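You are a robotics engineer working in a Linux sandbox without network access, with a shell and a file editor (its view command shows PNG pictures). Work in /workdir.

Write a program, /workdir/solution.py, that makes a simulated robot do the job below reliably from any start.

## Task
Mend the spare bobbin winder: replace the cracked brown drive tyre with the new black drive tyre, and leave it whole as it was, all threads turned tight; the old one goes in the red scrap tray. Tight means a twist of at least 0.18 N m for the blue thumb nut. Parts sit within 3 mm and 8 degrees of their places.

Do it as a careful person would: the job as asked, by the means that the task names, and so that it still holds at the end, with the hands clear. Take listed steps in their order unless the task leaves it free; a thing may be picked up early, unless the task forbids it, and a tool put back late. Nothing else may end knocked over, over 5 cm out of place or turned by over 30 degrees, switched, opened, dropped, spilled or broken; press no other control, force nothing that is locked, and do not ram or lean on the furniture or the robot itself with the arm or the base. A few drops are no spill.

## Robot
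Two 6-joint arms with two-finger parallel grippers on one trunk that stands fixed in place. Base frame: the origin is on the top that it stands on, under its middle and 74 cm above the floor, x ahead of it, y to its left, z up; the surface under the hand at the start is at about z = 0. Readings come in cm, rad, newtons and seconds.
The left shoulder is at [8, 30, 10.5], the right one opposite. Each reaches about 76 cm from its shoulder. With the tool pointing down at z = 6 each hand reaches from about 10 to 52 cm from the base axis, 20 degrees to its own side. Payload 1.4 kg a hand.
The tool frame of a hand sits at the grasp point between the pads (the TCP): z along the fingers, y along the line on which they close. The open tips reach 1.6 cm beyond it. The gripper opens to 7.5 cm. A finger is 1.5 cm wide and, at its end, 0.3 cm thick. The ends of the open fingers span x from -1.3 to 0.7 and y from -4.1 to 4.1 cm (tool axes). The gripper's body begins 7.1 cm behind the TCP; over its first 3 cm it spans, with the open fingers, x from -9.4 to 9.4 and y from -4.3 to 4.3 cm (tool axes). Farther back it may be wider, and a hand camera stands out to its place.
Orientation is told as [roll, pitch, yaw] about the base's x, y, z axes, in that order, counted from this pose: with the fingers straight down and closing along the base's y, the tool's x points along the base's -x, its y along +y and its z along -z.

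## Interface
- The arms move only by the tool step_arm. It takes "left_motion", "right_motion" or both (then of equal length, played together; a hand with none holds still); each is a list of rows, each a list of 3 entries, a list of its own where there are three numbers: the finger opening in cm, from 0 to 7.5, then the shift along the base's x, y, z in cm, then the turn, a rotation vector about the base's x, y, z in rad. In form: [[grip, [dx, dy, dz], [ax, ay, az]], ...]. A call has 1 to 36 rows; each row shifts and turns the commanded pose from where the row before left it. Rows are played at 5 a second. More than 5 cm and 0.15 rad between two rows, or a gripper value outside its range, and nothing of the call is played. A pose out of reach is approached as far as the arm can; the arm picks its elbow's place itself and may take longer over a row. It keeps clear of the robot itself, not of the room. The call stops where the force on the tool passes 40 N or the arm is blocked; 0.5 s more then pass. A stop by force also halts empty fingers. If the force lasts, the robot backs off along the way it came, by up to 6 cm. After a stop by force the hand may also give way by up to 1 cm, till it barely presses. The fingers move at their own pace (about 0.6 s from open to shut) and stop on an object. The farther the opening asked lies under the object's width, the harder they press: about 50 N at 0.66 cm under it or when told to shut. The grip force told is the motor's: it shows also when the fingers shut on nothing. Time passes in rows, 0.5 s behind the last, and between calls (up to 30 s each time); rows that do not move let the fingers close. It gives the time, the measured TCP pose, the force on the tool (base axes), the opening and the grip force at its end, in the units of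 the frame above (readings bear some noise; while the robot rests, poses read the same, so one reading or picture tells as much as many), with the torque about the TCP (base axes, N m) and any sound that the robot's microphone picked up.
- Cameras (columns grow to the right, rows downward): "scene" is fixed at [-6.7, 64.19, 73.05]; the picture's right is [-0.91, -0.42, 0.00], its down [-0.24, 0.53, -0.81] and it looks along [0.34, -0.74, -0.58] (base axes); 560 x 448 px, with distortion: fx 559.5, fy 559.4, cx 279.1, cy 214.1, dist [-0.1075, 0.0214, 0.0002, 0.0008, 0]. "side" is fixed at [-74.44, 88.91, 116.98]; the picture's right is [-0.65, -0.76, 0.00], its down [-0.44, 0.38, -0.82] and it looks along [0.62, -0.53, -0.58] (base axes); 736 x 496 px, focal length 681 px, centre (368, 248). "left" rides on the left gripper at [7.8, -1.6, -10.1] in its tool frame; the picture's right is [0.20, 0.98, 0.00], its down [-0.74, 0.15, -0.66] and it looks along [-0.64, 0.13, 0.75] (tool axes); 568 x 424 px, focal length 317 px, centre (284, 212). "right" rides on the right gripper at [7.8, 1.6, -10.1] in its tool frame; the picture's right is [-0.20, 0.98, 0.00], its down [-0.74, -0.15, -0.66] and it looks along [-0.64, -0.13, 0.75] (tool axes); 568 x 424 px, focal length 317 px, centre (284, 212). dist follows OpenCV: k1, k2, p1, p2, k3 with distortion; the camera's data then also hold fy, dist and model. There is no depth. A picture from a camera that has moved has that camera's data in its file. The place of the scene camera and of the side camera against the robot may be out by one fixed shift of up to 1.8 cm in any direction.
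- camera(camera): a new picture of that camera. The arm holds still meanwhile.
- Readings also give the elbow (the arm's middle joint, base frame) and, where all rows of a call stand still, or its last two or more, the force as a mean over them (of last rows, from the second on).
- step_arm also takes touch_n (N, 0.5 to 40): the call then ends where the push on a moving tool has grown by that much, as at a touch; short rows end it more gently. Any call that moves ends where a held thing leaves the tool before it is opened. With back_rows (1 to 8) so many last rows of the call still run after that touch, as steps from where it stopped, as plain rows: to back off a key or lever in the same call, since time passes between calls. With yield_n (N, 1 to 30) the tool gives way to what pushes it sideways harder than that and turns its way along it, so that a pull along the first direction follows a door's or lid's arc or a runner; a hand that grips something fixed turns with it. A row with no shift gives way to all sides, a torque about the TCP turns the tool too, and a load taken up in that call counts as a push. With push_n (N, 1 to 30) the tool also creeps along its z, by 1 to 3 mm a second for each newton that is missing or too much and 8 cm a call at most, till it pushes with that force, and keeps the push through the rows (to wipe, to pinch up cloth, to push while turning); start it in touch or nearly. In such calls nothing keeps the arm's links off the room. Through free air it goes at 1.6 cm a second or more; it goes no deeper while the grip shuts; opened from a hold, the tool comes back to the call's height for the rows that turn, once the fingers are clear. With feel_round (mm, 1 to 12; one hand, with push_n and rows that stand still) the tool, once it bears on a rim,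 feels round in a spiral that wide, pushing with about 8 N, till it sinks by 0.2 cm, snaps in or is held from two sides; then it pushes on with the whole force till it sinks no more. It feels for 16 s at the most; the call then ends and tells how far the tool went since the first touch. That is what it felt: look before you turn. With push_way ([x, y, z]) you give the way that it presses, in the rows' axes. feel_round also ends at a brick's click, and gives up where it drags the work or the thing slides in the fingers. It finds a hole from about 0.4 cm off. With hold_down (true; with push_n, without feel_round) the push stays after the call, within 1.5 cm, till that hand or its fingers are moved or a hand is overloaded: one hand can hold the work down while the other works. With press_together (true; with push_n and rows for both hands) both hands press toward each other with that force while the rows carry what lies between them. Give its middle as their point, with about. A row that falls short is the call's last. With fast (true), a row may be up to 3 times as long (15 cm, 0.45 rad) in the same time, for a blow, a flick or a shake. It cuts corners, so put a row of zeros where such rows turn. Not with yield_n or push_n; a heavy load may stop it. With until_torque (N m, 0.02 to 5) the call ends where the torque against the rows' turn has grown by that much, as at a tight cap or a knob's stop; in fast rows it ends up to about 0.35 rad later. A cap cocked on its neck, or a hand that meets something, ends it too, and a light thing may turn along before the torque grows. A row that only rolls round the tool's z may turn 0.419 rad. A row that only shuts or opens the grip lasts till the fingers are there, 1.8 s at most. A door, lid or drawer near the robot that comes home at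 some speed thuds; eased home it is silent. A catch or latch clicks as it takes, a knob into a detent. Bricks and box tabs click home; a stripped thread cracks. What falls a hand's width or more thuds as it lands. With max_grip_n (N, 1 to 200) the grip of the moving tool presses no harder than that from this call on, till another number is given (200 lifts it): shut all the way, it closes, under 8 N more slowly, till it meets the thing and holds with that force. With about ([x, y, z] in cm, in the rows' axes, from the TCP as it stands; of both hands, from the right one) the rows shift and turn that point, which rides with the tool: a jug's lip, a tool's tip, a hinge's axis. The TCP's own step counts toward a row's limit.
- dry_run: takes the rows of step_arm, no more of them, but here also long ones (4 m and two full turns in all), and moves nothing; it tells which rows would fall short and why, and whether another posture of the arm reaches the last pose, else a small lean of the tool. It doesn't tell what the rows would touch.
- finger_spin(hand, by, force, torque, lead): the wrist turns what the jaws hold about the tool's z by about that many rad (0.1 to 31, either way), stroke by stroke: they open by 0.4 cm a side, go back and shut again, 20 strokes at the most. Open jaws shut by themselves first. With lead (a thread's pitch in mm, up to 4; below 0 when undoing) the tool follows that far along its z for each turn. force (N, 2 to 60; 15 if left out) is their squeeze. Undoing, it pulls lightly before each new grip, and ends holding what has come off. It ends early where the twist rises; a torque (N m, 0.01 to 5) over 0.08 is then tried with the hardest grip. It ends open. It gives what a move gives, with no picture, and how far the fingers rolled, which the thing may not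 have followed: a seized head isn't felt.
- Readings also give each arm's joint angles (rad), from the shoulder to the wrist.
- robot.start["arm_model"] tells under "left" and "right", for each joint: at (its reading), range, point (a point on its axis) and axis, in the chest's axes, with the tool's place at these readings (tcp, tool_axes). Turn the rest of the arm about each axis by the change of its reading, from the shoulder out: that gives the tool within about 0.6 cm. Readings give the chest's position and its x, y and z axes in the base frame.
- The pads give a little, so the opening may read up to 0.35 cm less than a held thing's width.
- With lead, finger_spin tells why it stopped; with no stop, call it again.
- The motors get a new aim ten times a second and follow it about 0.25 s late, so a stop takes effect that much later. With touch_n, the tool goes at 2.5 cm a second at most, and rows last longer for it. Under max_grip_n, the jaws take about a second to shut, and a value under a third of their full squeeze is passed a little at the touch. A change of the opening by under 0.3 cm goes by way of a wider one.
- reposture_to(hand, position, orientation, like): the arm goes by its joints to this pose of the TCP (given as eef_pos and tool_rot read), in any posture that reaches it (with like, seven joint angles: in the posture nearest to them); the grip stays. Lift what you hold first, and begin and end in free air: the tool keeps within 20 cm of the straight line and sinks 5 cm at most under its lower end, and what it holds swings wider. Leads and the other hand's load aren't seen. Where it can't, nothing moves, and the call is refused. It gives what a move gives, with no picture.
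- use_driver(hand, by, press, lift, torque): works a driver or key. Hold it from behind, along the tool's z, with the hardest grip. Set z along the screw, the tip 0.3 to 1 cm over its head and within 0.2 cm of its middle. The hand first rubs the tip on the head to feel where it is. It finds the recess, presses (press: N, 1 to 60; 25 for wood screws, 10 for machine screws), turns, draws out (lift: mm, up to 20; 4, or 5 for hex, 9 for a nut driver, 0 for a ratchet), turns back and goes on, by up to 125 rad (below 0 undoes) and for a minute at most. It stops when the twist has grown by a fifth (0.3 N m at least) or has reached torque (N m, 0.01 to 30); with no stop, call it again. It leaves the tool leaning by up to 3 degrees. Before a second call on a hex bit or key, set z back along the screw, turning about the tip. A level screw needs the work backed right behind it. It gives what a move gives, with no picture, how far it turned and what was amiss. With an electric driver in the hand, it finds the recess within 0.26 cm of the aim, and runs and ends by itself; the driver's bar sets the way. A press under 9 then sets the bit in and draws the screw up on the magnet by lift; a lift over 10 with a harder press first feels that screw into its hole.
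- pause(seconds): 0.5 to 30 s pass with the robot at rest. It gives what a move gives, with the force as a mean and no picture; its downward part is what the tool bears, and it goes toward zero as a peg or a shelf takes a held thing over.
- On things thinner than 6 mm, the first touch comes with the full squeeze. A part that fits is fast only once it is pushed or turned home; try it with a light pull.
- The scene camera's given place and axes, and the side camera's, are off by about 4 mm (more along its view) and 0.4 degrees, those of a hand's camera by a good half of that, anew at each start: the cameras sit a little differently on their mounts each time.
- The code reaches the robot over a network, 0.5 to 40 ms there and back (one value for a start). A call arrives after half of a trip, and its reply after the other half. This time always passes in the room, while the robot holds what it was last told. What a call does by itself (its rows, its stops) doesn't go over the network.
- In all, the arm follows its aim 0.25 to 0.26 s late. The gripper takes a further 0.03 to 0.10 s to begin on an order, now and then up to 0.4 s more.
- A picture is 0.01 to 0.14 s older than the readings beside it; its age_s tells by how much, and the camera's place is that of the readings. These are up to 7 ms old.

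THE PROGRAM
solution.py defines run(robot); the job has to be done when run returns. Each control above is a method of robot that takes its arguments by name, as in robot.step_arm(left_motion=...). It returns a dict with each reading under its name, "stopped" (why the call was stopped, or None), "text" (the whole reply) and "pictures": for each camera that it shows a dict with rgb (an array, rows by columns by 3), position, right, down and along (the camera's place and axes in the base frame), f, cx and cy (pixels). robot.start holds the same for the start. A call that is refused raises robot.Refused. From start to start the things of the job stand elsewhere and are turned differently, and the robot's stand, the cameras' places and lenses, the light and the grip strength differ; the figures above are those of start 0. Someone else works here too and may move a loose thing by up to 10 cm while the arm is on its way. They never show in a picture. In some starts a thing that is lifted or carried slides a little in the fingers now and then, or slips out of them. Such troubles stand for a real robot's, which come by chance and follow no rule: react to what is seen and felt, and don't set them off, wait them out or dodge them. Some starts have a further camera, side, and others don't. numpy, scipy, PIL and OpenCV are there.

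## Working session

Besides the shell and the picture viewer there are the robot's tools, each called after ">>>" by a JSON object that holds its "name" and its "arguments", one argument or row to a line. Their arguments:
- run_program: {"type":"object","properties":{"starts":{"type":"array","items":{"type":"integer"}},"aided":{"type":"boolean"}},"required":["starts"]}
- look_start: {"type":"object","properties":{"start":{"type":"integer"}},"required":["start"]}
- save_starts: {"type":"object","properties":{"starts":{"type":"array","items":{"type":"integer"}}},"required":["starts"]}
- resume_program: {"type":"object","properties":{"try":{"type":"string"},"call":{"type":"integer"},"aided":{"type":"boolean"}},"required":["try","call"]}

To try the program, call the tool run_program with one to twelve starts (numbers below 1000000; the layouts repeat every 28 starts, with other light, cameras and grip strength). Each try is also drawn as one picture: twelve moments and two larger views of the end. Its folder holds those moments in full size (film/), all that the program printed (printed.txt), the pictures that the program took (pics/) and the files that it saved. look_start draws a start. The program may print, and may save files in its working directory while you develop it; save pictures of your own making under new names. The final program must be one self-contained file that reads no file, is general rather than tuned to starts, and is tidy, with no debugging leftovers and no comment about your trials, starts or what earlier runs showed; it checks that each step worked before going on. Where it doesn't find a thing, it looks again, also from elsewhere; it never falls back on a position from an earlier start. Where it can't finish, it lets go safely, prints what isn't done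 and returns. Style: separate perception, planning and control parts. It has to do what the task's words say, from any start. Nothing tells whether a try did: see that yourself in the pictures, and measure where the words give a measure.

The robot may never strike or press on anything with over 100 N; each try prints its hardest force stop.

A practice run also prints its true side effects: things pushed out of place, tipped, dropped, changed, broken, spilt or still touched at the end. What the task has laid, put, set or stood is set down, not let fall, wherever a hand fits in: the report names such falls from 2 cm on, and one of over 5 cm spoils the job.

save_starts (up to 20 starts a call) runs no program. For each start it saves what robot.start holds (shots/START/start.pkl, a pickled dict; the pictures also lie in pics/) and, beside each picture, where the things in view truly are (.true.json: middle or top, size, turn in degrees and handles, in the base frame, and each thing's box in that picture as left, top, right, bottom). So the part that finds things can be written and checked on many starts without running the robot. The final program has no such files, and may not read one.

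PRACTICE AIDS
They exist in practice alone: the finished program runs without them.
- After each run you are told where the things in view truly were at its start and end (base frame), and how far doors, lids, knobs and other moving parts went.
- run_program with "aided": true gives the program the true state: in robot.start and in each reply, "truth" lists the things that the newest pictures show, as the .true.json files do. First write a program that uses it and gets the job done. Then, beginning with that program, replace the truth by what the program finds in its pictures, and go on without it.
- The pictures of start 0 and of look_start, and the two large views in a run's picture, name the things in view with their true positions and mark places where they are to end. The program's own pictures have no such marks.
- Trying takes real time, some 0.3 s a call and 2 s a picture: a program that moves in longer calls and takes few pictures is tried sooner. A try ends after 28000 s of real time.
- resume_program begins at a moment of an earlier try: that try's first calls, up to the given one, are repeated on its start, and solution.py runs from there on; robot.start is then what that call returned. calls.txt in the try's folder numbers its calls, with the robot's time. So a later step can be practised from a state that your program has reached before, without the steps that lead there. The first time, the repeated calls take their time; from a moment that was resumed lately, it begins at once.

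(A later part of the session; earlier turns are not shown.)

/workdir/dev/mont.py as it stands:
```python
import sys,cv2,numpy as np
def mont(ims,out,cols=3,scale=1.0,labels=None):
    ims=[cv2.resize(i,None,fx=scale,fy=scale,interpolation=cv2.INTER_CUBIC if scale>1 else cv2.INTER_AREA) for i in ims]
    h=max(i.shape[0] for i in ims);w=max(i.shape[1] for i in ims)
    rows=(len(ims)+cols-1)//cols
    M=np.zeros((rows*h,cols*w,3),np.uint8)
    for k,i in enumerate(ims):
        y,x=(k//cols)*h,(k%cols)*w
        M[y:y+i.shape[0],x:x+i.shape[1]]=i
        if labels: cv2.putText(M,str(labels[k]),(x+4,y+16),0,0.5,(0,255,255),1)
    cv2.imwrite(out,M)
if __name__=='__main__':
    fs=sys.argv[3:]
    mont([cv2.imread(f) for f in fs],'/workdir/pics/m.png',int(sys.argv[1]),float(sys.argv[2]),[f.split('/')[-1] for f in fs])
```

```bash
cd /workdir && cat src/f_hand.py
```

```text
# ======================================================================================================
# Control: one hand
# ======================================================================================================

class Setback(Exception):
    """A step didn't work and may be tried again."""


@dataclass
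class Held:
    part: Part
    pose: Pose    # in the grip frame
    width: float  # between the fingers


class Hand:
    """Moves one grip frame, allowing for the soft joints, and takes that hand's pictures.

    A joint moves only once its command leads it by more than its friction; a lead beyond that presses.
    """

    ROW_SHIFT, ROW_TURN, MOST_ROWS = 2.0, 0.13, 36

    def __init__(self, robot, side):
        self.robot, self.side, self.reply = robot, side, robot.start
        self.arm = Arm(robot.start["arm_model"][side], np.array(robot.start["chest position"]))
        self.opening, self.held = WIDE_OPEN, None
        self.home = self.pose
        camera = self.read_tool.inverse() @ View(robot.start["pictures"][side]).camera
        self.mount = Pose((7.81, np.copysign(1.62, camera.p[1]), -10.03), camera.R)
        self.friction, self.lead = np.zeros(6), np.zeros(6)

    # ---- readings ----

    def reading(self, name):
        return np.array(self.reply[f"{self.side}_{name}"], float)

    @property
    def read_tool(self):
        axes = Rotation.from_euler("xyz", self.reading("tool_rot")).as_matrix() @ TOOL_DOWN
        return Pose(self.reading("eef_pos"), axes)

    @property
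    def pose(self):
        return self.arm.true_tool(self.read_tool) @ GRIP

    @property
    def joints(self):
        return self.reading("joint angles")[Arm.MOVING]

    @property
    def width(self):
        return float(self.reading("gripper_width"))

    @property
    def hull(self):
        return hand_hull(max(self.width, self.opening), self.held)

    @property
    def covers(self):
        return [(self.held.part.shape, self.pose @ self.held.pose)] if self.held else []

    def holding_at(self, point, axis, yaw):
        """The pose of the grip, turned to about this yaw, that puts the held part at a point along an axis."""
        grip = upright((0, 0, 0), yaw, axis) @ Pose(R=swing(self.held.pose.axis, UP))
        return grip.shifted(point - grip.at(self.held.pose.p))

    def picture(self):
        return self.robot.camera(camera=self.side)["pictures"][self.side]

    def look(self):
        """Take a picture; a held part's seat in the fingers is measured anew from it."""
        view = View(self.picture(), self.arm.true_tool(self.read_tool), self.width, self.mount)
        if self.held:
            fit = track_held(view, self.held)
            if fit.quality > PART_QUALITY:
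                self.held.pose = fit.pose
        return view

    # ---- moving ----

    def play(self, steps, **options):
        """Play steps of the tool's command; tells whether they all ran."""
        totals = np.cumsum([np.zeros(6)] + list(steps), axis=0)
        steps = np.diff(np.c_[totals[:, :3].round(2), totals[:, 3:].round(3)], axis=0)
        for first in range(0, len(steps), self.MOST_ROWS):
            batch = steps[first:first + self.MOST_ROWS]
            aim = self.read_tool.moved(self.arm.jacobian(self.joints) @ self.lead)
            for step in batch:
                aim = aim.moved(step)
            rows = [[float(self.opening), step[:3].tolist(), step[3:].tolist()] for step in batch]
            self.reply = self.robot.step_arm(**{f"{self.side}_motion": rows}, **options)
            self.lead = np.linalg.pinv(self.arm.jacobian(self.joints)) @ self.read_tool.step_to(aim)
            cut_short = self.reply["stopped"] is not None or "out of reach" in self.reply["text"]
            if cut_short:
                self.lead = np.zeros(6)
            if self.held and self.width < self.held.width - 0.6:
                part, self.held = self.held.part, None
                raise Setback(f"the {part.name} slipped out of the fingers")
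            if cut_short:
                return False
        return True

    def split(self, step, shift=4.5, angle=0.145):
        count = int(max(length(step[:3]) / shift, length(step[3:]) / angle)) + 1
        return [step / count] * count

    def steps_through(self, poses, pace=ROW_TURN):
        """Steps of the command that take the grip through the poses, led ahead by what friction swallows."""
        tool, joints, steps = self.read_tool, self.joints, []
        aim, trail = tool.moved(self.arm.jacobian(joints) @ self.lead), np.clip(self.lead, -self.friction, self.friction)
        for pose in poses:
            for step in self.split(tool.step_to(self.arm.read_tool(pose)), self.ROW_SHIFT, pace):
                tool, jacobian = tool.moved(step), self.arm.jacobian(joints)
                change = np.linalg.pinv(jacobian, 1e-3) @ step
                joints = joints + change
                trail += (0.85 * np.sign(change) * self.friction - trail) * np.minimum(np.abs(change) / 0.002, 1.0)
                target = tool.moved(jacobian @ trail)
                steps += self.split(aim.step_to(target))
                aim = target
        return steps

    def follow(self, poses):
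        """Go through free air by way of the poses."""
        if not self.play(self.steps_through(poses)):
            reason = self.reply["stopped"] or "out of reach"
            self.play([np.zeros(6)] * 3)
            if length(self.pose.p - poses[-1].p) > 1.5:
                raise Setback(f"the {self.side} arm stopped on its way ({reason})")
        self.lead = np.clip(self.lead, -self.friction, self.friction)

    def nudge(self, shift):
        self.play(self.steps_through([self.pose.shifted(shift)]))

    def push(self, shift):
        """Shift the command alone, whether or not the hand follows."""
        self.play(self.split(np.r_[shift, 0, 0, 0], self.ROW_SHIFT))

    def feel_along(self, way, most, stride=0.35):
        """Go a way in short steps, by so much at most, until something holds the hand back; tells whether it does."""
        start, lag, forces = self.pose.p, 0.0, []
        while (self.pose.p - start) @ way < most:
            before = self.pose.p
            (self.push if forces else self.nudge)(stride * way)
            lag = max(0.7 * lag + stride - (self.pose.p - before) @ way, 0.0)
            forces.append(-self.reading("contact_force") @ way)
            if len(forces) > 1 and (lag > 0.42 or lag > 0.25 and forces[-1] > np.median(forces[:-1]) + 3.0):
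                return True
        return False

    def relax(self):
        """Bring the command back to where the hand is, so that it presses on nothing."""
        self.play(self.split(-self.arm.jacobian(self.joints) @ self.lead))

    def screw(self, angle, pace=ROW_TURN, press=0.0, **options):
        """Turn the held nut about its upright axis, following its thread; tells whether it turned all the way."""
        start, centre, poses = self.pose, self.pose.at(self.held.pose.p), []
        for part in np.linspace(0, angle, int(abs(angle) / (0.97 * pace)) + 2)[1:]:
            spin, rise = turn(part * UP), THREAD_PITCH * part / (2 * np.pi) - press
            poses.append(Pose(centre + spin @ (start.p - centre) + rise * UP, spin @ start.R))
        return self.play(self.steps_through(poses, pace), **options)

    # ---- gripping ----

    def set_opening(self, opening, **options):
        self.opening = float(np.clip(opening, 0, WIDE_OPEN))
        self.play([np.zeros(6)], **options)

    def close_on(self, part, pose, squeeze):
        """Shut the fingers on a part that was seen at the pose."""
        self.set_opening(0, max_grip_n=squeeze)
        if not -0.5 < self.width - part.width < 0.2:
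            self.set_opening(max(self.width, part.width) + 2)
            raise Setback(f"the fingers didn't close on the {part.name}")
        inside = self.pose.inverse() @ pose
        self.held = Held(part, Pose(inside.p * (1, 0, 1), inside.R), self.width)

    def let_go(self, gap):
        self.relax()
        self.held = None
        self.set_opening(self.width + gap)

    def calibrate(self):
        """Measure the joints' friction, and how the camera sits against the fingers."""
        change = 0.05 * np.array([1, -1, 1, -0.8, 0.8, 1])
        leads = []
        for sense in (1, -1, 1, -1):
            self.play([self.arm.jacobian(self.joints + sense * change / 2) @ (sense * change / 4)] * 4)
            leads.append(self.lead)
        self.friction = np.clip(np.abs(np.diff(leads, axis=0)).mean(0) / 2, 0.002, 0.025)
        self.lead = -np.sign(change) * self.friction
        scenes = []
        for opening in (2.0, 4.5, WIDE_OPEN):
            self.set_opening(opening)
            scenes.append((View(self.picture(), Pose(), mount=self.mount), [(Fingers(self.width), Pose())], ()))
        fit = fit_outline(scenes, Pose(), spread_of(0.2, 0.2, 0.003, 0.003), reach=8)
        if fit.quality > 0.5:
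            self.mount = fit.pose.inverse() @ self.mount
```

```bash
cd /workdir && cat src/g_job.py
```

```text
# ======================================================================================================
# Control: getting about and looking
# ======================================================================================================

class Scout:
    """Takes the hands about the bench, and keeps the record of the bench up to date by looking."""

    SEARCH_POINTS = [(x, y, MAT_TOP) for y in (0, -16, 14, -32) for x in (34, 18)]

    def __init__(self, robot):
        self.robot, self.bench = robot, Bench()
        self.hands = [Hand(robot, side) for side in ("left", "right")]
        self.camera_shifts = {name: np.zeros(3) for name in ("scene", "side") if name in robot.start["pictures"]}
        self.worker, self.helper = self.hands

    def travel(self, hand, goal):
        for other in self.hands:
            if other is not hand:
                self.withdraw(other)
        hand.follow(plan_route(hand.arm, hand.pose, goal, hand.hull, self.bench.obstacles()))

    def withdraw(self, hand):
        if length(hand.pose.p - hand.home.p) > 4:
            hand.follow(plan_route(hand.arm, hand.pose, hand.home, hand.hull, self.bench.obstacles()))

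    def look_at(self, hand, point, height):
        if not hand.held:
            hand.opening = WIDE_OPEN
        self.travel(hand, plan_view(hand.arm, np.asarray(point, float), height, hand.hull, self.bench.obstacles()))
        return hand.look()

    def nearest_hand(self, point):
        return min(self.hands, key=lambda hand: level_distance(hand.arm.base, point))

    def fixed_view(self, name):
        view = View(self.robot.camera(camera=name)["pictures"][name])
        view.camera = view.camera.shifted(self.camera_shifts[name])
        return view

    def search_views(self):
        """Views of the whole bench: first the fixed cameras', then the hands' from one place after another."""
        for hand in self.hands:
            self.withdraw(hand)
        yield from map(self.fixed_view, self.camera_shifts)
        for point in self.SEARCH_POINTS:
            yield self.look_at(self.nearest_hand(point), point, 14.0)

    def take_bearings(self, hand, view, seen):
        """The winder stands upright on the mat: correct the arm's readings by how its camera saw it."""
        tool = Pose(view.tool.p, swing(seen.axis, UP) @ view.tool.R)
        winder = tool @ view.tool.inverse() @ seen
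        if hand is self.worker or level_distance(winder.p, self.bench.winder.p) > 3.5:
            self.bench.winder = Pose(np.r_[winder.p[:2], MAT_TOP], winder.R)
        tool = tool.shifted(self.bench.winder.p - winder.p)
        hand.arm.correct(hand.read_tool, tool)
        return view.taken_from(tool)

    def note_bare_mat(self, view):
        self.bench.bare_mat |= from_above(view, "green", MAT_TOP)[1]

    def spindle_feet(self, view, near, within):
        """Places at which the spindle may stand, going by one view."""
        nuts = spot_part(view, NUT, MAT_TOP + NUT.seat) if NUT in self.bench.stack else []
        feet = [nut - NUT.seat * UP for score, nut in nuts if score > 0.7]
        return [foot for foot in feet if level_distance(foot, near) < within] or spot_winder(view, near, within)

    def sight_winder(self, hand, foot):
        """Look for the winder from close by, with its spindle standing about at foot; tells whether it is there."""
        view = self.look_at(hand, foot + 6 * UP, 7.0)
        best = None
        for guess in self.spindle_feet(view, foot, 6.0) + [foot]:
            fit = acquire_winder(view, self.bench.stack, guess)
            best = fit if best is None or fit.quality > best.quality else best
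            if best.quality > 0.7:
                break
        if best.quality > WINDER_QUALITY:
            self.note_bare_mat(self.take_bearings(hand, view, best.pose))
        return best.quality > WINDER_QUALITY

    def find_winder(self):
        if self.bench.winder is not None and self.sight_winder(self.worker, self.bench.winder.p):
            return
        near, within = (CELLS.mean((0, 1)), 40.0) if self.bench.winder is None else (self.bench.winder.p, 15.0)
        for view in self.search_views():
            for foot in self.spindle_feet(view, near, within):
                if not any(hand.held for hand in self.hands):
                    self.worker, self.helper = sorted(self.hands, key=lambda hand: abs(level_distance(hand.arm.base, foot) - 33))
                if self.sight_winder(self.worker, foot):
                    return
        raise Setback("the winder can't be found")

    def watch_winder(self, hand):
        """Take a picture at the winder, and take the hand's bearings from it."""
        view = hand.look()
        model, spread = winder_model(self.bench.stack), spread_of(0.3, 0.2, 0.01, 0.03)
        fit = track(view, model, self.bench.winder, spread, 0.72, hand.covers)
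        if fit.quality < 0.5:
            raise Setback("the winder isn't where it was")
        return self.take_bearings(hand, view, fit.pose)

    def find_tray(self):
        for view in self.search_views():
            share, tray = spot_tray(view)
            if share > 0.6:
                self.bench.tray = tray
                return
        raise Setback("the red scrap tray can't be found")

    def find_part(self, part):
        """Search the bench for a loose part; each likely place is looked at from close by."""
        tried = []
        for view in self.search_views():
            for score, point in spot_part(view, part, MAT_TOP):
                if score > 0.7 and all(level_distance(point, other) > 3 for other in tried):
                    tried.append(point)
                    pose = acquire_part(self.look_at(self.nearest_hand(point), point, 9.0), part, point, 5.0)
                    if pose is not None:
                        self.bench.loose[part] = pose
                        return
        raise Setback(f"the {part.name} can't be found")

    def survey(self):
        views = {name: self.fixed_view(name) for name in self.camera_shifts}
        self.find_winder()
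        for name, view in views.items():
            for _, nut in spot_part(view, NUT, MAT_TOP + NUT.seat):
                if level_distance(nut, self.bench.winder.p) < 4:
                    self.camera_shifts[name] += self.bench.on_spindle(NUT.seat).p - nut
                    view.camera = view.camera.shifted(self.bench.on_spindle(NUT.seat).p - nut)
                    self.note_bare_mat(view)


# ======================================================================================================
# Control: handling the parts
# ======================================================================================================

SQUEEZE = 30.0
HOVER = 4.5


def steer(hand, aim, tolerance, tries=4):
    """Look and correct until the grip is at the pose that aim gives from a fresh picture."""
    for _ in range(tries):
        goal = aim()
        step = hand.pose.step_to(goal)
        if length(step[:2]) < tolerance and abs(step[2]) < max(tolerance, 0.13) and length(step[3:5]) < 0.04:
            return True
        hand.follow([goal])
    return False


class Carrier:
    """Picks loose parts up from the bench and sets them down."""

    def __init__(self, scout):
        self.scout, self.bench = scout, scout.bench

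    def grasp_for(self, hand, part):
        place = self.bench.loose[part] @ raised(part.tip_height)
        if angle_between(place.axis, UP) < 0.12:
            place = Pose(place.p)
        return plan_grasp(hand.arm, place, hand_hull(part.width + part.gap), self.bench.obstacles(but=(part,)))

    def pick_up(self, hand, part):
        bench = self.bench
        hand.opening = WIDE_OPEN
        for looks in range(4):
            grasp = self.grasp_for(hand, part)
            if grasp is None:
                raise Setback(f"the {hand.side} hand can't get at the {part.name}")
            grip = grasp[1]
            hover = grip @ raised(HOVER)
            if looks and length(hover.p - hand.pose.p) < 2.0 and length(hand.pose.step_to(hover)[3:]) < 0.45:
                break
            self.scout.travel(hand, hover)
            seen = acquire_part(hand.look(), part, bench.loose.pop(part).p, 12.0)
            if seen is None:
                raise Setback(f"the {part.name} isn't where it was")
            bench.loose[part] = seen

        def over_part(height):
            fit = track(hand.look(), [(part.shape, Pose())], bench.loose[part], spread_of(0.3, 0.15, 0.02), 0.6)
            if fit.quality < PART_QUALITY:
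                raise Setback(f"the {part.name} isn't where it was")
            bench.loose[part] = fit.pose
            return Pose(fit.pose.p + height * grip.axis, grip.R)

        hand.opening = min(part.width + part.gap, WIDE_OPEN)
        hand.follow([grip @ raised(part.shape.height + 0.5)])
        steer(hand, lambda: over_part(part.shape.height + 0.4), 0.25)
        hand.follow([Pose(bench.loose[part].p + (part.tip_height + 0.4) * grip.axis, grip.R)])
        hand.feel_along(-grip.axis, 1.2)
        hand.relax()
        step = hand.pose.local(over_part(part.tip_height).p)
        if abs(step[0]) > 0.45 or abs(step[2]) > 0.55:
            raise Setback(f"the fingers didn't get round the {part.name}")
        hand.close_on(part, bench.loose[part], SQUEEZE)
        del bench.loose[part]
        hand.follow([hand.pose.shifted(2.0 * UP)])
        hand.look()

    def set_down(self, hand, place, gap):
        """Lower the held part from over a place until it rests there, and let go."""
        part = hand.held.part
        hand.follow([hand.holding_at(place + 1.0 * UP, UP, hand.pose.yaw)])
        if not hand.feel_along(-UP, 3.2):
            raise Setback(f"nothing bears the {part.name} where it was to be set down")
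        self.bench.loose[part] = Pose((hand.pose @ hand.held.pose).p)
        hand.let_go(gap)
        hand.follow([hand.pose.shifted(HOVER * UP)])

    def park(self, hand, hands):
        """Lay the held part on a bare spot of the mat that all of these hands reach."""
        part = hand.held.part
        for _ in range(4):
            spot = plan_parking(self.bench, [each.arm for each in hands], part)
            if spot is None:
                break
            grasp = plan_grasp(hand.arm, Pose(spot + part.tip_height * UP), hand_hull(part.width + 2.2), self.bench.obstacles())
            self.scout.travel(hand, hand.holding_at(spot + 3.5 * UP, UP, grasp[1].yaw))
            seen, green = from_above(hand.look(), "green", MAT_TOP, hand.covers)
            under = np.linalg.norm(CELLS - spot[:2], axis=2) < part.shape.radius + 0.8
            if np.sum(seen & under & ~green) <= 0.1 * np.sum(seen & under):
                return self.set_down(hand, spot, part.gap)
            self.bench.bare_mat &= green | ~seen | (np.linalg.norm(CELLS - spot[:2], axis=2) > 8)
        raise Setback(f"there is no room on the mat for the {part.name}")

    def scrap(self, hand):
        """Lay the held tyre in the tray."""
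        share, tray = spot_tray(self.scout.look_at(hand, self.bench.tray.p, 11.0), hand.covers)
        self.bench.tray = tray if share > 0.5 else None
        if self.bench.tray is None:
            raise Setback("the tray isn't where it was")
        grasp = plan_scrapping(hand.arm, tray)
        if grasp is None:
            raise Setback(f"the {hand.side} hand doesn't reach the tray")
        floor = tray.at(TRAY_FLOOR * UP)
        self.scout.travel(hand, hand.holding_at(floor + 3.5 * UP, UP, grasp[1].yaw))
        spot_tray(hand.look(), hand.covers)
        self.set_down(hand, floor, 1.0)
        spot_tray(hand.look())


class Fitter:
    """Takes parts off the spindle and threads them on."""

    def __init__(self, scout):
        self.scout, self.bench = scout, scout.bench

    @property
    def hand(self):
        return self.scout.worker

    def spindle_yaw(self):
        first, last = plan_strokes(self.hand.arm, self.bench.winder)
        return float(np.clip(self.hand.arm.bearing(self.bench.winder.p), first, last))

    def on_axis(self, height, yaw):
        return upright(self.bench.on_spindle(height).p, yaw)

    def held_height(self):
        return self.bench.winder.local(self.hand.pose.at(self.hand.held.pose.p))[2]

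    def reach_round(self, part, yaw):
        """Bring the open fingers round the top part of the stack."""
        hand, height = self.hand, self.bench.stack[part] + part.tip_height

        def aim(height):
            self.scout.watch_winder(hand)
            return self.on_axis(height, yaw)

        hand.opening = WIDE_OPEN
        self.scout.travel(hand, self.on_axis(SPINDLE_HEIGHT + 2.8, yaw))
        hand.opening = min(part.width + 2.4, WIDE_OPEN)
        hand.follow([aim(SPINDLE_HEIGHT + 2.2), self.on_axis(self.bench.stack[part] + part.shape.height + 0.3, yaw)])
        steer(hand, lambda: aim(height), 0.15)

    def take_hold(self, part):
        self.hand.close_on(part, self.bench.on_spindle(self.bench.stack[part]), SQUEEZE)
        del self.bench.stack[part]

    def leave_on_spindle(self):
        self.bench.stack[self.hand.held.part] = self.held_height()
        self.hand.let_go(2.4)

    def draw_off(self):
        """Lift the held part along the spindle until it is clear of it."""
        if self.hand.feel_along(UP, SPINDLE_HEIGHT + 0.4 - self.held_height(), 0.6):
            part = self.hand.held.part
            self.leave_on_spindle()
            raise Setback(f"the {part.name} sticks on the spindle")

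    def take_off(self, part):
        self.reach_round(part, self.spindle_yaw())
        self.take_hold(part)
        self.draw_off()

    def measure(self, part):
        """Note from a fresh picture how high a part sits on the spindle."""
        view = self.scout.watch_winder(self.hand)
        self.bench.stack.pop(part, None)
        height, quality = height_on_spindle(view, part, self.bench.winder, part.seat - 0.2, part.seat + 1.2)
        if quality < PART_QUALITY:
            raise Setback(f"the {part.name} isn't on the spindle")
        self.bench.stack[part] = height
        return height

    def centre_over(self, height, yaw, tolerance, offset=0.0):
        """Steer the held part on to the spindle's axis at a height; the offset counts away from the camera."""
        def aim():
            self.scout.watch_winder(self.hand)
            return self.hand.holding_at(self.on_axis(height, yaw).at((offset, 0, 0)), UP, yaw)

        return steer(self.hand, aim, tolerance, 5)

    def bring_over_spindle(self, yaw):
        self.scout.travel(self.hand, self.hand.holding_at(self.bench.on_spindle(SPINDLE_HEIGHT + 1.5).p, UP, yaw))
        self.centre_over(SPINDLE_HEIGHT + 1.2, yaw, 0.6)

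    def put_on(self, part):
        """Thread the held part on the spindle and down to its seat."""
        hand, yaw = self.hand, self.spindle_yaw()
        self.bring_over_spindle(yaw)
        mouth, tolerance = (HUB_HEIGHT, 0.12) if part is NEW_TYRE else (SPINDLE_HEIGHT, 0.08)
        hand.follow([hand.holding_at(self.bench.on_spindle(height).p, UP, yaw) for height in (SPINDLE_HEIGHT + 0.6, mouth + 0.3)])
        for offset in (0, 0, -0.07, 0.07, -0.14, 0.14, 0):
            self.centre_over(mouth + 0.25, yaw, tolerance, offset)
            hand.feel_along(-UP, mouth - part.seat + 1.0)
            self.scout.watch_winder(hand)
            if self.held_height() < part.seat + 0.3:
                break
            hand.nudge(0.3 * UP)
        else:
            raise Setback(f"the {part.name} doesn't go on the spindle")
        self.leave_on_spindle()
        hand.follow([self.on_axis(SPINDLE_HEIGHT + 2.0, yaw)])
        if self.measure(part) > part.seat + 0.15:
            raise Setback(f"the {part.name} isn't down on its seat")
        self.bench.stack[part] = part.seat


class NutDriver(Fitter):
    """Turns the thumb nut off and on, stroke by stroke."""

    RUNNING_TORQUE, TIGHT_TORQUE = 0.15, 0.27
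    MOST_TURN = 60.0

    def is_loose(self):
        """Try the held nut with a light pull."""
        self.hand.relax()
        before = self.hand.pose.p[2]
        self.hand.nudge(0.7 * UP)
        return self.hand.pose.p[2] - before > 0.33

    def regrip(self, yaw):
        """Let go of the nut, swing the open fingers back round it to a yaw, and take hold again."""
        hand = self.hand
        bearing = hand.arm.bearing(self.bench.winder.p)
        self.leave_on_spindle()
        goal = self.on_axis(self.bench.stack[NUT] + NUT.tip_height, yaw)
        hand.follow(plan_swivel(hand.pose, goal, wrap(yaw - bearing) - wrap(hand.pose.yaw - bearing)))
        steer(hand, lambda: self.on_axis(self.measure(NUT) + NUT.tip_height, yaw), 0.28)
        self.take_hold(NUT)

    def unscrew(self):
        first, last = plan_strokes(self.hand.arm, self.bench.winder)
        self.reach_round(NUT, first)
        self.take_hold(NUT)
        for _ in range(int(self.MOST_TURN / max(last - first, 1.0))):
            nearly_off = self.held_height() > SPINDLE_HEIGHT - 0.32
            self.hand.screw(last - first)
            if nearly_off and self.is_loose():
                return self.draw_off()
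            self.regrip(first)
        raise Setback("the thumb nut doesn't come off")

    def start(self):
        """Set the held nut on the spindle, and turn it until its thread has taken."""
        hand = self.hand
        first, last = plan_strokes(hand.arm, self.bench.winder)
        self.bring_over_spindle(last)
        hand.follow([hand.holding_at(self.bench.on_spindle(SPINDLE_HEIGHT + 0.35).p, UP, last)])
        for offset in (0, 0, -0.07, 0.07, -0.14, 0.14, 0):
            self.centre_over(SPINDLE_HEIGHT + 0.3, last, 0.1, offset)
            hand.feel_along(-UP, 1.2)
            self.scout.watch_winder(hand)
            hand.screw(first - last, press=0.5, until_torque=self.RUNNING_TORQUE)
            if not self.is_loose():
                return self.regrip(last)
            goal = hand.holding_at(self.bench.on_spindle(SPINDLE_HEIGHT + 0.6).p, UP, last)
            hand.follow(plan_swivel(hand.pose, goal, (last - first) / 2))
        raise Setback("the thumb nut doesn't take on its thread")

    def tighten(self):
        """Run the nut down, and turn it until it holds against the tightening torque."""
        hand = self.hand
        first, last = plan_strokes(hand.arm, self.bench.winder)
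        if not hand.held:
            self.reach_round(NUT, last)
            self.take_hold(NUT)
        for _ in range(int(self.MOST_TURN / max(last - first, 1.0))):
            height = self.held_height()
            pace = 0.1 if height > NUT.seat + 0.15 else 0.05
            free = hand.screw(first - last, pace, press=0.2, until_torque=self.RUNNING_TORQUE)
            self.regrip(last)
            while not free and self.held_height() < NUT.seat + 0.15:
                for _ in range(3):
                    free = hand.screw(-1.0, 0.03, press=0.8, until_torque=self.TIGHT_TORQUE)
                    self.scout.watch_winder(hand)
                    if not free:
                        hand.screw(-0.5, 0.02, press=0.8, until_torque=self.TIGHT_TORQUE)
                        self.leave_on_spindle()
                        return
                    hand.relax()
                self.regrip(last)
        raise Setback("the thumb nut doesn't come tight")


# ======================================================================================================
# Control: the job
# ======================================================================================================

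class Job:
    """The steps of the repair, each of which can be begun again after a setback."""

    TRIES = 3

    def __init__(self, robot):
        self.scout = Scout(robot)
        self.bench = self.scout.bench
        self.carrier, self.fitter, self.driver = Carrier(self.scout), Fitter(self.scout), NutDriver(self.scout)

    def get_hold(self, part, wanted):
        """Get a part into the wanted hand, wherever it is; the other hand passes it over the mat if need be."""
        scout, bench = self.scout, self.bench
        holder = next((hand for hand in scout.hands if hand.held), None)
        if holder is None and part in bench.stack:
            self.driver.unscrew() if part is NUT else self.fitter.take_off(part)
            holder = scout.worker
        elif holder is None:
            if part not in bench.loose:
                scout.find_part(part)
            holder = max(scout.hands, key=lambda hand: (self.carrier.grasp_for(hand, part) is not None, hand is wanted))
            self.brief(holder)
            self.carrier.pick_up(holder, part)
        if holder is not wanted:
            self.carrier.park(holder, scout.hands)
            self.brief(wanted)
            self.carrier.pick_up(wanted, part)

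    def brief(self, hand):
        if not hand.arm.lean.any():
            self.scout.sight_winder(hand, self.bench.winder.p)

    def look_round(self):
        self.scout.survey()
        self.scout.find_tray()
        self.scout.find_part(NEW_TYRE)

    def lay_aside(self, part):
        self.get_hold(part, self.scout.worker)
        self.carrier.park(self.scout.worker, [self.scout.worker])

    def scrap(self):
        scout, bench = self.scout, self.bench
        if bench.tray is None:
            scout.find_tray()
        hand = scout.worker if plan_scrapping(scout.worker.arm, bench.tray) else scout.helper
        self.get_hold(OLD_TYRE, hand)
        self.carrier.scrap(hand)

    def fit(self, part):
        if self.bench.stack.get(part, np.inf) > part.seat + 0.15:
            self.get_hold(part, self.scout.worker)
            self.fitter.put_on(part)

    def do_up(self):
        if NUT not in self.bench.stack:
            self.get_hold(NUT, self.scout.worker)
            self.driver.start()
        self.driver.tighten()

    def recover(self):
        scout, bench = self.scout, self.bench
        for hand in scout.hands:
            if hand.held and level_distance(hand.pose.p, bench.winder.p) < 1.5 and self.fitter.held_height() < SPINDLE_HEIGHT:
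                self.fitter.leave_on_spindle()
        for name in scout.camera_shifts:
            scout.fixed_view(name)
        scout.find_winder()
        for part in (OLD_TYRE, NEW_TYRE, PLATE, COLLAR, NUT):
            if part not in bench.stack and part not in bench.loose and not any(hand.held for hand in scout.hands):
                try:
                    self.fitter.measure(part)
                except Setback:
                    pass

    def run(self):
        steps = [("look round the bench", self.look_round)]
        steps += [(f"take off the {part.name}", partial(self.lay_aside, part)) for part in (NUT, COLLAR, PLATE)]
        steps += [("lay the old tyre in the scrap tray", self.scrap)]
        steps += [(f"fit the {part.name}", partial(self.fit, part)) for part in (NEW_TYRE, PLATE, COLLAR)]
        steps += [("do up the thumb nut", self.do_up)]
        for hand in self.scout.hands:
            hand.calibrate()
        for number, (name, step) in enumerate(steps):
            for attempt in range(self.TRIES):
                try:
                    if attempt and number:
                        self.recover()
                    step()
                    break
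                except Setback as setback:
                    print(f"{name}: {setback}")
            else:
                print("Not done:", "; ".join(name for name, _ in steps[number:]))
                break
        for hand in self.scout.hands:
            self.scout.withdraw(hand)


def run(robot):
    Job(robot).run()
```

```bash
cd /workdir && cat dev/tail.py dev/lib.py dev/tr.sh dev/ov.py; ls runs; ls runs/008*; cat dev/t_find.py
```

```text
# ---------------- DEV ONLY ----------------
import pickle as _pickle, time as _time, traceback as _tb, inspect as _inspect
_T=open('trace.txt','w'); _LOG=[]; _S=dict(n=0,depth=0,truth={},clock=0,pic=None,t0=_time.time())
def _f(x):
    if isinstance(x,Pose): return f"<{x.p[0]:.2f},{x.p[1]:.2f},{x.p[2]:.2f} y{x.yaw:.2f} a{x.axis[0]:.3f},{x.axis[1]:.3f}{'' if x.axis[2]>0 else ' DOWN'}>"
    if isinstance(x,Fit): return f"{_f(x.pose)}q{x.quality:.2f}n{x.samples}"
    if isinstance(x,Part): return x.name.split()[-1] if 'tyre' not in x.name else x.colour
    if isinstance(x,Held): return _f(x.part)+_f(x.pose)
    if isinstance(x,Hand): return x.side[0].upper()
    if isinstance(x,(bool,np.bool_,int,str)) or x is None: return str(x)
    if isinstance(x,(float,np.floating)): return f"{x:.2f}"
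    if isinstance(x,np.ndarray): return '['+','.join(f'{v:.2f}' for v in x.ravel())+']' if x.size<=7 else '_'
    if isinstance(x,(tuple,list)) and len(x)<=4: return '('+','.join(_f(v) for v in x)+')'
    return '_'
def _w(s): _T.write(f"{_S['n']:4d} {' '*_S['depth']}{s}\n"); _T.flush()
def _traced(fn,name,enter):
    def g(*a,**k):
        args=' '.join(s for s in map(_f,a) if s!='_' and '(_' not in s and s!='()')
        if enter: _w(f"> {name} {args}")
        _S['depth']+=enter; t=_time.process_time()
        try: r=fn(*a,**k)
        except Setback as e:
            if not getattr(e,'told',0): e.told=1; _w(f"! SETBACK in {name}: {e}")
            raise
        finally: _S['depth']-=enter
        t=_time.process_time()-t
        if not enter: _w(f"= {name} {args} -> {_f(r)}"+(f' [{t:.1f}s]' if t>0.5 else ''))
        elif r is not None and _f(r)!='_': _w(f"< {name} {_f(r)}")
        if not enter and a and isinstance(a[0],View):
            v=a[0]; _LOG.append(dict(kind=name,n=v._n,cam=v._cam,camera=(v.camera.p,v.camera.R),tool=v.tool and (v.tool.p,v.tool.R),opening=v.fingers and v.fingers.opening,args=_plain(a[1:]),result=_plain(r),truth=dict(_S['truth'])))
        return r
    return g
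def _plain(x):
    if isinstance(x,Pose): return ('Pose',x.p,x.R)
    if isinstance(x,Fit): return ('Fit',_plain(x.pose),x.quality,x.samples)
    if isinstance(x,Held): return ('Held',_plain(x.part),_plain(x.pose))
    if isinstance(x,(Part,Turned,Block)): return ('Name',([k for k,v in globals().items() if v is x and k.isupper()] or ['None'])[0])
    if isinstance(x,dict): return ('Dict',[(_plain(k),_plain(v)) for k,v in x.items()])
    if isinstance(x,(list,tuple)): return [_plain(v) for v in x]
    return x if isinstance(x,(np.ndarray,float,int,str,np.floating,bool,np.bool_)) else None
_vi=View.__init__
def _vinit(self,picture,*a,**k): _vi(self,picture,*a,**k); self._n=picture.get('_n',0); self._cam=picture.get('_cam')
View.__init__=_vinit
for _n,_v in list(globals().items()):
    if _inspect.isfunction(_v) and _n.split('_')[0] in ('track','acquire','spot','height','read','judge') and _n!='read_pixels' or _n in ('plan_parking','plan_strokes','plan_scrapping'): globals()[_n]=_traced(_v,_n,0)
for _c in [Hand]+[globals()[k] for k in ('Scout','Fitter','Carrier','NutDriver','Job') if k in globals()]:
    for _n,_v in list(vars(_c).items()):
        if _inspect.isfunction(_v) and _n[0]!='_' and not _inspect.isgeneratorfunction(_v) and _n not in ('reading','picture','look','play','split','steps_through','unload','holding_at','nearest_hand','note_bare_mat','on_axis','take_bearings','spindle_yaw','follow','push','nudge','relax','set_opening','grasp_for','withdraw','held_height','watch_winder'): setattr(_c,_n,_traced(_v,_n,1))
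_SHORT={'spare winder body':'W','black drive tyre':'new','clamp plate':'pl','brass collar':'co','blue thumb nut':'nut','cracked brown drive tyre':'old','scrap tray':'tray'}
class _Proxy:
    def __init__(s,r): s._r=r; s.start=r.start; s.Refused=r.Refused; s._truth(r.start)
    def _truth(s,r):
        out=''
        for t in r.get('truth') or []:
            k=_SHORT.get(t['name'])
            if k:
                v=(t.get('centre') or t.get('top'),t.get('yaw'),t.get('tilt'))
                if _S['truth'].get(k)!=v: out+=f" {k}{v[0]}y{v[1]}t{v[2]}".replace(', ',',')
                _S['truth'][k]=v
        if out: _w('TRUE'+out)
    def __getattr__(s,name):
        def call(**k):
            t0=_time.time(); c0=_S['clock']; r=getattr(s._r,name)(**k); _LOG.append(dict(kind='time',n=_S['n']+1,name=name,real=_time.time()-t0,sim=r.get('clock',c0)-c0)); _S['n']+=1; _S['clock']=r.get('clock',_S['clock'])
            for c,p in (r.get('pictures') or {}).items(): p['_n']=_S['n']; p['_cam']=c
            if name=='step_arm':
                side='left' if 'left_motion' in k else 'right'; rows=k[side+'_motion']; g=lambda n: np.array(r[f'{side}_{n}'],float)
                opts={a:b for a,b in k.items() if 'motion' not in a}
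                extra=[l for l in r['text'].split('\n') if not l.startswith(('left_','right_','clock','chest','left joints','right joints'))]
                _w(f". {side[0].upper()} {len(rows)}r g{rows[0][0]:.1f} d{_f(np.sum([x[1] for x in rows],0))} r{_f(np.sum([x[2] for x in rows],0))} {opts or ''} -> {_f(g('eef_pos'))} {_f(g('tool_rot'))} F{np.round(g('contact_force')).astype(int).tolist()} T{_f(g('wrist_torque'))} w{float(g('gripper_width')):.2f}/{float(g('grip_force')):.0f} {'STOP '+str(r['stopped']) if r['stopped'] else ''} {' '.join(extra)[:200] if not r['stopped'] or len(extra)>1 else ''}")
                _LOG.append(dict(kind='step',n=_S['n'],side=side,rows=rows,opts=opts,reply={a:b for a,b in r.items() if a not in('pictures','truth')}))
            s._truth(r); return r
        return call
_run=run
def run(robot):
    try: _run(_Proxy(robot))
    except Exception: e=_tb.format_exc(); _w(e); print(e[-300:])
    _pickle.dump(_LOG,open('log.pkl','wb')); print('calls',_S['n'],'clock',round(_S['clock']),'real',round(_time.time()-_S['t0']))
import glob,pickle,sys,json,time
sys.path.insert(0,'/workdir/dev')
from mont import mont
exec(''.join(open(f).read() for f in sorted(glob.glob('/workdir/src/*.py'))))
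np.set_printoptions(suppress=True,precision=2,linewidth=200)
def runlog(n): return pickle.load(open(glob.glob(f'/workdir/runs/{n}*')[0]+'/log.pkl','rb'))
def toolpose(s,c): return Pose(s[c+'_eef_pos'],Rotation.from_euler('xyz',s[c+'_tool_rot']).as_matrix()@TOOL_DOWN)
def oldview(e,mount=Pose()):
    tag,c,r=e;s=r['state'];return View(r['pictures'][c],toolpose(s,c),s[c+'_gripper_width'],mount)
def draw(view,items,S=3,crop=None,gamma=0.8):
    im=(255*(view.rgb[:,:,::-1]/255)**gamma).astype(np.uint8)
    im=cv2.resize(im,None,fx=S,fy=S,interpolation=cv2.INTER_CUBIC)
    for k,(model,pose,covers) in enumerate(items):
        o=Outline(view,model,pose,covers)
        for u in o.pixels: cv2.circle(im,tuple(np.round(((u+.5)*S-.5)*16).astype(int).tolist()),12,[(0,0,255),(0,255,255),(255,0,255)][k%3],-1,cv2.LINE_AA,4)
    if crop: x0,y0,x1,y1=crop;im=im[int(y0*S):int(y1*S),int(x0*S):int(x1*S)]
    return im
def shot(s):
    d=pickle.load(open(f'/workdir/shots/{s}/start.pkl','rb'));th={}
    for f in glob.glob(f'/workdir/shots/{s}/pics/*.true.json'):
        for t in json.load(open(f))['things']: th[t['name']]=t
    return d,th
def unplain(x):
    if isinstance(x,tuple) and x and isinstance(x[0],str):
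        if x[0]=='Pose': return Pose(x[1],x[2])
        if x[0]=='Fit': return Fit(unplain(x[1]),x[2],x[3])
        if x[0]=='Held': return Held(unplain(x[1]),unplain(x[2]),0)
        if x[0]=='Name': return globals().get(x[1])
        if x[0]=='Dict': return {unplain(k):unplain(v) for k,v in x[1]}
    if isinstance(x,list): return [unplain(v) for v in x]
    return x
class Run:
    def __init__(s,n):
        a=str(n).split('.'); s.dir=glob.glob(f'/workdir/runs/{int(a[0]):03d}_'+('start'+a[1] if len(a)>1 else '*'))[0]; s.log=pickle.load(open(s.dir+'/log.pkl','rb'))
        calls=[int(l.split()[0]) for l in open(s.dir+'/calls.txt') if l.split()[-1]=='camera']
        files=[f for f in sorted(glob.glob(s.dir+'/pics/*.png'),key=lambda f:int(f.split('/')[-1].split('_')[0])) if '/000_' not in f]
        if len(calls)!=len(files): print('count mismatch',len(calls),len(files))
        s.files=dict(zip(calls,files))
    def events(s,kind=None,n=None): return [e for e in s.log if e['kind'] not in ('step','time') and (kind is None or e['kind']==kind) and (n is None or e['n']==n)]
    def image(s,n): return cv2.imread(s.files[n])
    def view(s,e):
        if not isinstance(e,dict): e=s.events(n=e)[0]
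        f=s.files[e['n']]; p=json.load(open(f[:-4]+'.json')); p['rgb']=cv2.imread(f)[:,:,::-1]
        v=View(p,e['tool'] and Pose(*e['tool']),e['opening']); v.camera=Pose(*e['camera']); return v
    def items(s,n):
        out=[]
        v=s.view(n)
        for e in s.events(n=n):
            a,r=unplain(e['args']),unplain(e['result']); fix=v.camera@Pose(*e['camera']).inverse()
            if r is None: continue
            if e['kind']=='track': out.append((a[0],fix@r.pose,a[4] if len(a)>4 else ()))
            if e['kind']=='track_held': out.append(([(a[0].part.shape,Pose())],v.tool@GRIP@r.pose,()))
            if e['kind']=='acquire_part': out.append(([(a[0].shape,Pose())],fix@r,()))
            if e['kind']=='acquire_winder': out.append((winder_model(a[0]),fix@r,()))
            if e['kind']=='height_on_spindle': out.append(([(a[0].shape,Pose())],fix@a[1]@raised(r[0]),()))
        return v,out
    def overlay(s,n,S=3,half=80,plain=False):
        if not s.events(n=n): return cv2.resize(s.image(n),None,fx=2*half*S/568,fy=2*half*S/568,interpolation=cv2.INTER_AREA)
        v,items=s.items(n)
        if not items or half>200: return draw(v,items,S)
        m,p,_=items[0]; c=v.project(p.at((0,0,6.5 if len(m)>1 else 0.3)))
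        c=np.clip(c,half,np.array(v.rgb.shape[1::-1])-half)
        return draw(v,[] if plain else items,S,(c[0]-half,c[1]-half,c[0]+half,c[1]+half))
#!/bin/bash
# tr.sh run.start from to [steps]
D=$(printf '/workdir/runs/%03d_start%s' ${1%.*} ${1#*.})
awk -v a=$2 -v b=$3 '$1>=a && $1<=b' $D/trace.txt | { if [ -z "$4" ]; then grep -v '^ *[0-9]* *\. '; else cat; fi; } | sed -E 's/= track <.*-> /T /; s/= track_held .*-> /H /; s/= height_on_spindle ([a-z]*).*-> /h \1 /; s/ a-?0.000,-?0.000//g; s/([^0-9])0\./\1./g' | tr -s ' ' | cut -c1-${W:-170}
exec(open('/workdir/dev/lib.py').read())
# ov.py cols S half run:n run:n ...   (n followed by p: no overlay)
cols,S,half=int(sys.argv[1]),float(sys.argv[2]),int(sys.argv[3]); ims=[]; R={}
for a in sys.argv[4:]:
    r,n=a.split(':'); r=R.setdefault(r,None) or Run(r); k=int(n.rstrip('p')); k=min(r.files,key=lambda c:abs(c-k))
    ims.append(r.overlay(k,S,half,n.endswith('p')))
mont(ims,'/workdir/pics/m.png',cols,1.0,sys.argv[4:])
003_start0
004_start0
005_start0
006_start15
007_start15
008_start1
008_start14
008_start2
008_start20
009_start14
runs/008_start1:
calls.txt
film
film.png
log.pkl
pics
printed.txt
solution.py
trace.txt

runs/008_start14:
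calls.txt
film
film.png
log.pkl
pics
printed.txt
solution.py
trace.txt

runs/008_start2:
calls.txt
film
film.png
log.pkl
pics
printed.txt
solution.py
trace.txt

runs/008_start20:
calls.txt
film
film.png
log.pkl
pics
printed.txt
solution.py
trace.txt
exec(open('/workdir/dev/lib.py').read())
for s in range(28):
    d,th=shot(s); out=f'{s:2d} '
    for cam in ('scene','side'):
        v=View(d['pictures'][cam]); t0=time.time()
        t=spot_tray(v); T=th.get('scrap tray')
        out+='tray '+(f'{t[0]:.2f}/{level_distance(t[1].p,T["top"]):.1f}/{(np.degrees(t[1].yaw)-T["yaw"]+90)%180-90:.0f} ' if t and T else '- ')
    w=th['spare winder body']
    print(out, T['top'],T['size'],'nut',th['blue thumb nut']['centre'],'yaw',w['yaw'],'tyre',th.get('black drive tyre',{}).get('centre'),th.get('black drive tyre',{}).get('tilt'))
```

View /workdir/start0/pics/000_scene.png

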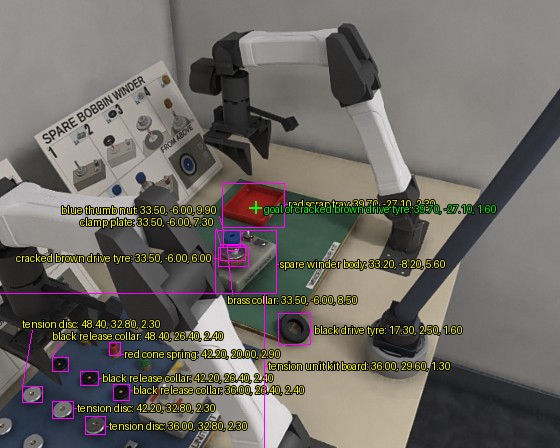

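```bash
cd /workdir && grep -n "> tighten\|> start\|> do_up" runs/008_start1/trace.txt; tail -n 75 runs/008_start1/trace.txt | cut -c1-260; cat runs/008_start1/printed.txt | tail -20
```

```text
777: 346  > do_up 
804: 361   > start 
855: 378   > tighten 
 434     . L 3r g0.0 d[0.19,0.08,-0.01] r[0.01,-0.01,-0.15] {'until_torque': 0.15} -> [25.00,10.29,10.87] [0.02,-0.27,-2.60] F[-3, 1, 1] T[-0.08,0.00,0.04] w3.14/28  
 434     TRUE nut[24.3,9.6,10.0]y-28.0t0
 434    < screw True
 434    > regrip 0.98
 434     > leave_on_spindle 
 434      > let_go L 2.40
 435       . L 1r g0.0 d[-0.37,-0.08,0.19] r[-0.02,0.01,0.02]  -> [24.94,10.28,10.87] [0.02,-0.28,-2.60] F[-2, -1, 0] T[0.26,0.11,-0.02] w3.14/28  
 436       . L 1r g5.5 d[0.00,0.00,0.00] r[0.00,0.00,0.00]  -> [24.96,10.30,10.86] [0.02,-0.28,-2.60] F[-1, 0, -1] T[0.00,0.00,-0.01] w5.50/0  
 436       TRUE nut[24.3,9.6,10.0]y-27.0t0
 437     . L 29r g5.5 d[-0.70,-0.91,0.11] r[0.12,0.10,3.58]  -> [24.39,9.47,10.94] [0.01,-0.19,0.98] F[0, 0, 0] T[0.02,0.03,0.00] w5.50/0  
 437     > measure nut
 438      = track <24.63,9.98,1.20 y-1.39 a0.000,0.000> [0.30,0.30,0.20,0.01,0.01,0.03] 0.72 -> <24.57,9.82,1.23 y-1.40 a-0.000,0.007>q0.66n475
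 438      = height_on_spindle nut <24.57,9.88,1.20 y-1.40 a-0.000,-0.000> 7.70 9.10 -> (7.71,0.82)
 438     < measure 7.71
 438     > take_hold nut
 438      > close_on L nut <24.57,9.88,8.91 y-1.40 a-0.000,-0.000> 30.00
 439       . L 1r g0.0 d[0.00,0.00,0.00] r[0.00,0.00,0.00] {'max_grip_n': 30.0} -> [24.35,9.49,10.98] [0.02,-0.19,0.99] F[-1, 0, 0] T[0.09,0.12,0.00] w3.10/27  
 439    > screw L -3.60 0.05
 440     . L 36r g0.0 d[-0.29,0.71,-0.16] r[-0.04,-0.06,-1.73] {'until_torque': 0.15} -> [24.14,10.12,10.92] [-0.03,-0.23,-0.71] F[0, 0, 0] T[0.02,0.10,0.06] w3.10/28  
 440     TRUE nut[24.3,9.6,9.9]y-125.0t0
 441     . L 36r g0.0 d[1.00,0.00,-0.18] r[-0.04,-0.04,-1.71] {'until_torque': 0.15} -> [24.82,10.25,10.81] [0.01,-0.27,-2.44] F[-1, 2, 0] T[-0.10,0.16,0.06] w3.10/26  
 441     TRUE nut[24.3,9.6,9.9]y138.0t0
 442     . L 3r g0.0 d[0.20,0.10,-0.01] r[0.00,-0.01,-0.14] {'until_torque': 0.15} -> [24.92,10.32,10.80] [0.02,-0.26,-2.59] F[0, 0, 0] T[0.28,0.30,0.08] w3.10/27  
 442     TRUE nut[24.3,9.6,9.9]y130.0t0
 442    < screw True
 442    > regrip 0.98
 442     > leave_on_spindle 
 442      > let_go L 2.40
 443       . L 1r g0.0 d[-0.29,0.13,0.17] r[-0.01,0.01,0.02]  -> [24.89,10.31,10.81] [0.02,-0.27,-2.58] F[0, -2, -1] T[0.19,0.10,-0.06] w3.10/27  
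 444       . L 1r g5.5 d[0.00,0.00,0.00] r[0.00,0.00,0.00]  -> [24.90,10.32,10.81] [0.02,-0.27,-2.58] F[0, 1, -1] T[-0.01,0.01,-0.03] w5.50/0  
 445     . L 29r g5.5 d[-0.68,-1.04,0.07] r[0.09,0.11,3.56]  -> [24.27,9.48,10.95] [0.01,-0.18,0.99] F[-1, 1, 0] T[-0.04,-0.03,-0.04] w5.50/0  
 445     > measure nut
 446      = track <24.57,9.88,1.20 y-1.40 a-0.000,-0.000> [0.30,0.30,0.20,0.01,0.01,0.03] 0.72 -> <24.71,10.26,0.92 y-1.38 a-0.008,-0.022>q0.68n473
 446      = height_on_spindle nut <24.63,10.05,1.20 y-1.38 a0.000,0.000> 7.70 9.10 -> (7.85,0.82)
 446     < measure 7.85
 447     . L 1r g5.5 d[0.20,0.35,0.02] r[0.03,-0.02,-0.01]  -> [24.38,9.81,10.86] [0.02,-0.21,0.98] F[-1, 2, -1] T[0.00,-0.01,-0.03] w5.50/0  
 447     > measure nut
 448      = track <24.63,10.05,1.20 y-1.38 a0.000,0.000> [0.30,0.30,0.20,0.01,0.01,0.03] 0.72 -> <24.53,10.08,1.21 y-1.38 a0.002,-0.009>q0.82n472
 448      = height_on_spindle nut <24.55,10.00,1.20 y-1.38 a-0.000,-0.000> 7.70 9.10 -> (7.86,0.80)
 448     < measure 7.86
 448     > take_hold nut
 448      > close_on L nut <24.55,10.00,9.06 y-1.38 a-0.000,-0.000> 30.00
 449       . L 1r g0.0 d[0.00,0.00,0.00] r[0.00,0.00,0.00] {'max_grip_n': 30.0} -> [24.48,9.83,10.89] [0.01,-0.22,0.98] F[-2, 2, 0] T[-0.21,-0.33,0.01] w3.04/27  
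 449    > screw L -3.60 0.05
 450     . L 36r g0.0 d[-0.20,0.39,-0.15] r[-0.04,-0.01,-1.73] {'until_torque': 0.15} -> [24.49,9.78,10.87] [0.00,-0.21,0.48] F[1, -1, 0] T[0.27,0.15,-0.08] w3.04/27 STOP stopped in row 12 (left hand): the torque grew by the amount asked; the commanded pose is
 450     TRUE co[24.3,9.6,8.5]y-79.0t0 nut[24.3,9.6,9.9]y101.0t0
 450    < screw False
 450    > regrip 0.98
 450     > leave_on_spindle 
 450      > let_go L 2.40
 451       . L 1r g0.0 d[0.00,0.00,0.00] r[0.00,0.00,0.00]  -> [24.51,9.80,10.87] [0.00,-0.21,0.48] F[0, 0, 0] T[0.29,0.19,-0.02] w3.04/26  
 452       . L 1r g5.4 d[0.00,0.00,0.00] r[0.00,0.00,0.00]  -> [24.53,9.80,10.87] [0.00,-0.21,0.48] F[0, 0, 1] T[-0.04,-0.02,-0.02] w5.44/0  
 453     . L 4r g5.4 d[-0.26,-0.39,0.03] r[0.02,0.01,0.50]  -> [24.26,9.54,10.88] [0.02,-0.21,0.98] F[-2, 2, 0] T[0.01,-0.01,0.01] w5.44/0  
 453     > measure nut
 454      = track <24.55,10.00,1.20 y-1.38 a-0.000,-0.000> [0.30,0.30,0.20,0.01,0.01,0.03] 0.72 -> <24.53,9.98,1.20 y-1.38 a0.000,-0.000>q0.83n484
 454      = height_on_spindle nut <24.54,9.98,1.20 y-1.38 a0.000,0.000> 7.70 9.10 -> (7.85,0.84)
 454     < measure 7.85
 454     > take_hold nut
 454      > close_on L nut <24.54,9.98,9.05 y-1.38 a0.000,0.000> 30.00
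 455       . L 1r g0.0 d[0.00,0.00,0.00] r[0.00,0.00,0.00] {'max_grip_n': 30.0} -> [24.24,9.45,10.90] [0.02,-0.21,0.98] F[3, 1, 0] T[-0.05,0.23,-0.02] w3.04/27  
 455    > screw L -1.00 0.03
 456     . L 35r g0.0 d[-0.48,0.54,-0.75] r[-0.03,-0.00,-1.00] {'until_torque': 0.27} -> [24.04,9.68,10.83] [-0.01,-0.21,0.26] F[0, 1, 0] T[-0.23,-0.08,-0.01] w3.04/27 STOP stopped in row 28 (left hand): the torque grew by the amount asked; the commanded pose 
 456     TRUE new[24.3,9.6,6.0]y125.0t0 pl[24.3,9.6,7.3]y-81.0t0 co[24.3,9.6,8.5]y-81.0t0 nut[24.3,9.6,9.9]y58.0t0
 456    < screw False
 457    = track_held nut<0.20,0.00,-0.01 y-2.36 a-0.005,0.003> -> <0.16,0.01,0.04 y-2.37 a0.004,-0.008>q0.93n94
 457    = track <24.54,9.98,1.20 y-1.38 a0.000,0.000> [0.30,0.30,0.20,0.01,0.01,0.03] 0.72 -> <24.63,9.78,1.15 y-1.38 a-0.002,0.010>q0.84n401
 457    > screw L -0.50 0.02
 458     . L 26r g0.0 d[-0.08,0.37,-0.74] r[-0.02,-0.01,-0.50] {'until_torque': 0.27} -> [24.00,9.86,10.75] [-0.03,-0.22,-0.20] F[1, -1, 5] T[0.27,0.07,0.27] w3.04/28  
 458     TRUE new[24.3,9.6,6.0]y123.0t0 pl[24.4,9.6,7.3]y-84.0t0 co[24.4,9.6,8.5]y-84.0t0 nut[24.3,9.6,9.9]y32.0t0
 458    < screw True
 458    > leave_on_spindle 
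 458     > let_go L 2.40
 459      . L 1r g0.0 d[0.04,-0.19,0.66] r[-0.01,-0.01,0.04]  -> [24.01,9.87,10.77] [-0.03,-0.22,-0.20] F[1, 1, 2] T[-0.12,0.09,-0.08] w3.04/28  
 460      . L 1r g5.4 d[0.00,0.00,0.00] r[0.00,0.00,0.00]  -> [24.01,9.86,10.77] [-0.03,-0.22,-0.20] F[0, 1, 0] T[0.03,0.01,0.02] w5.44/0  
 461  . L 21r g5.4 d[15.74,19.88,1.35] r[0.03,0.25,0.20]  -> [39.58,29.41,12.11] [-0.02,0.02,0.00] F[-4, 0, -1] T[0.01,-0.02,0.02] w5.44/0  
calls 461 clock 726 real 1384
```

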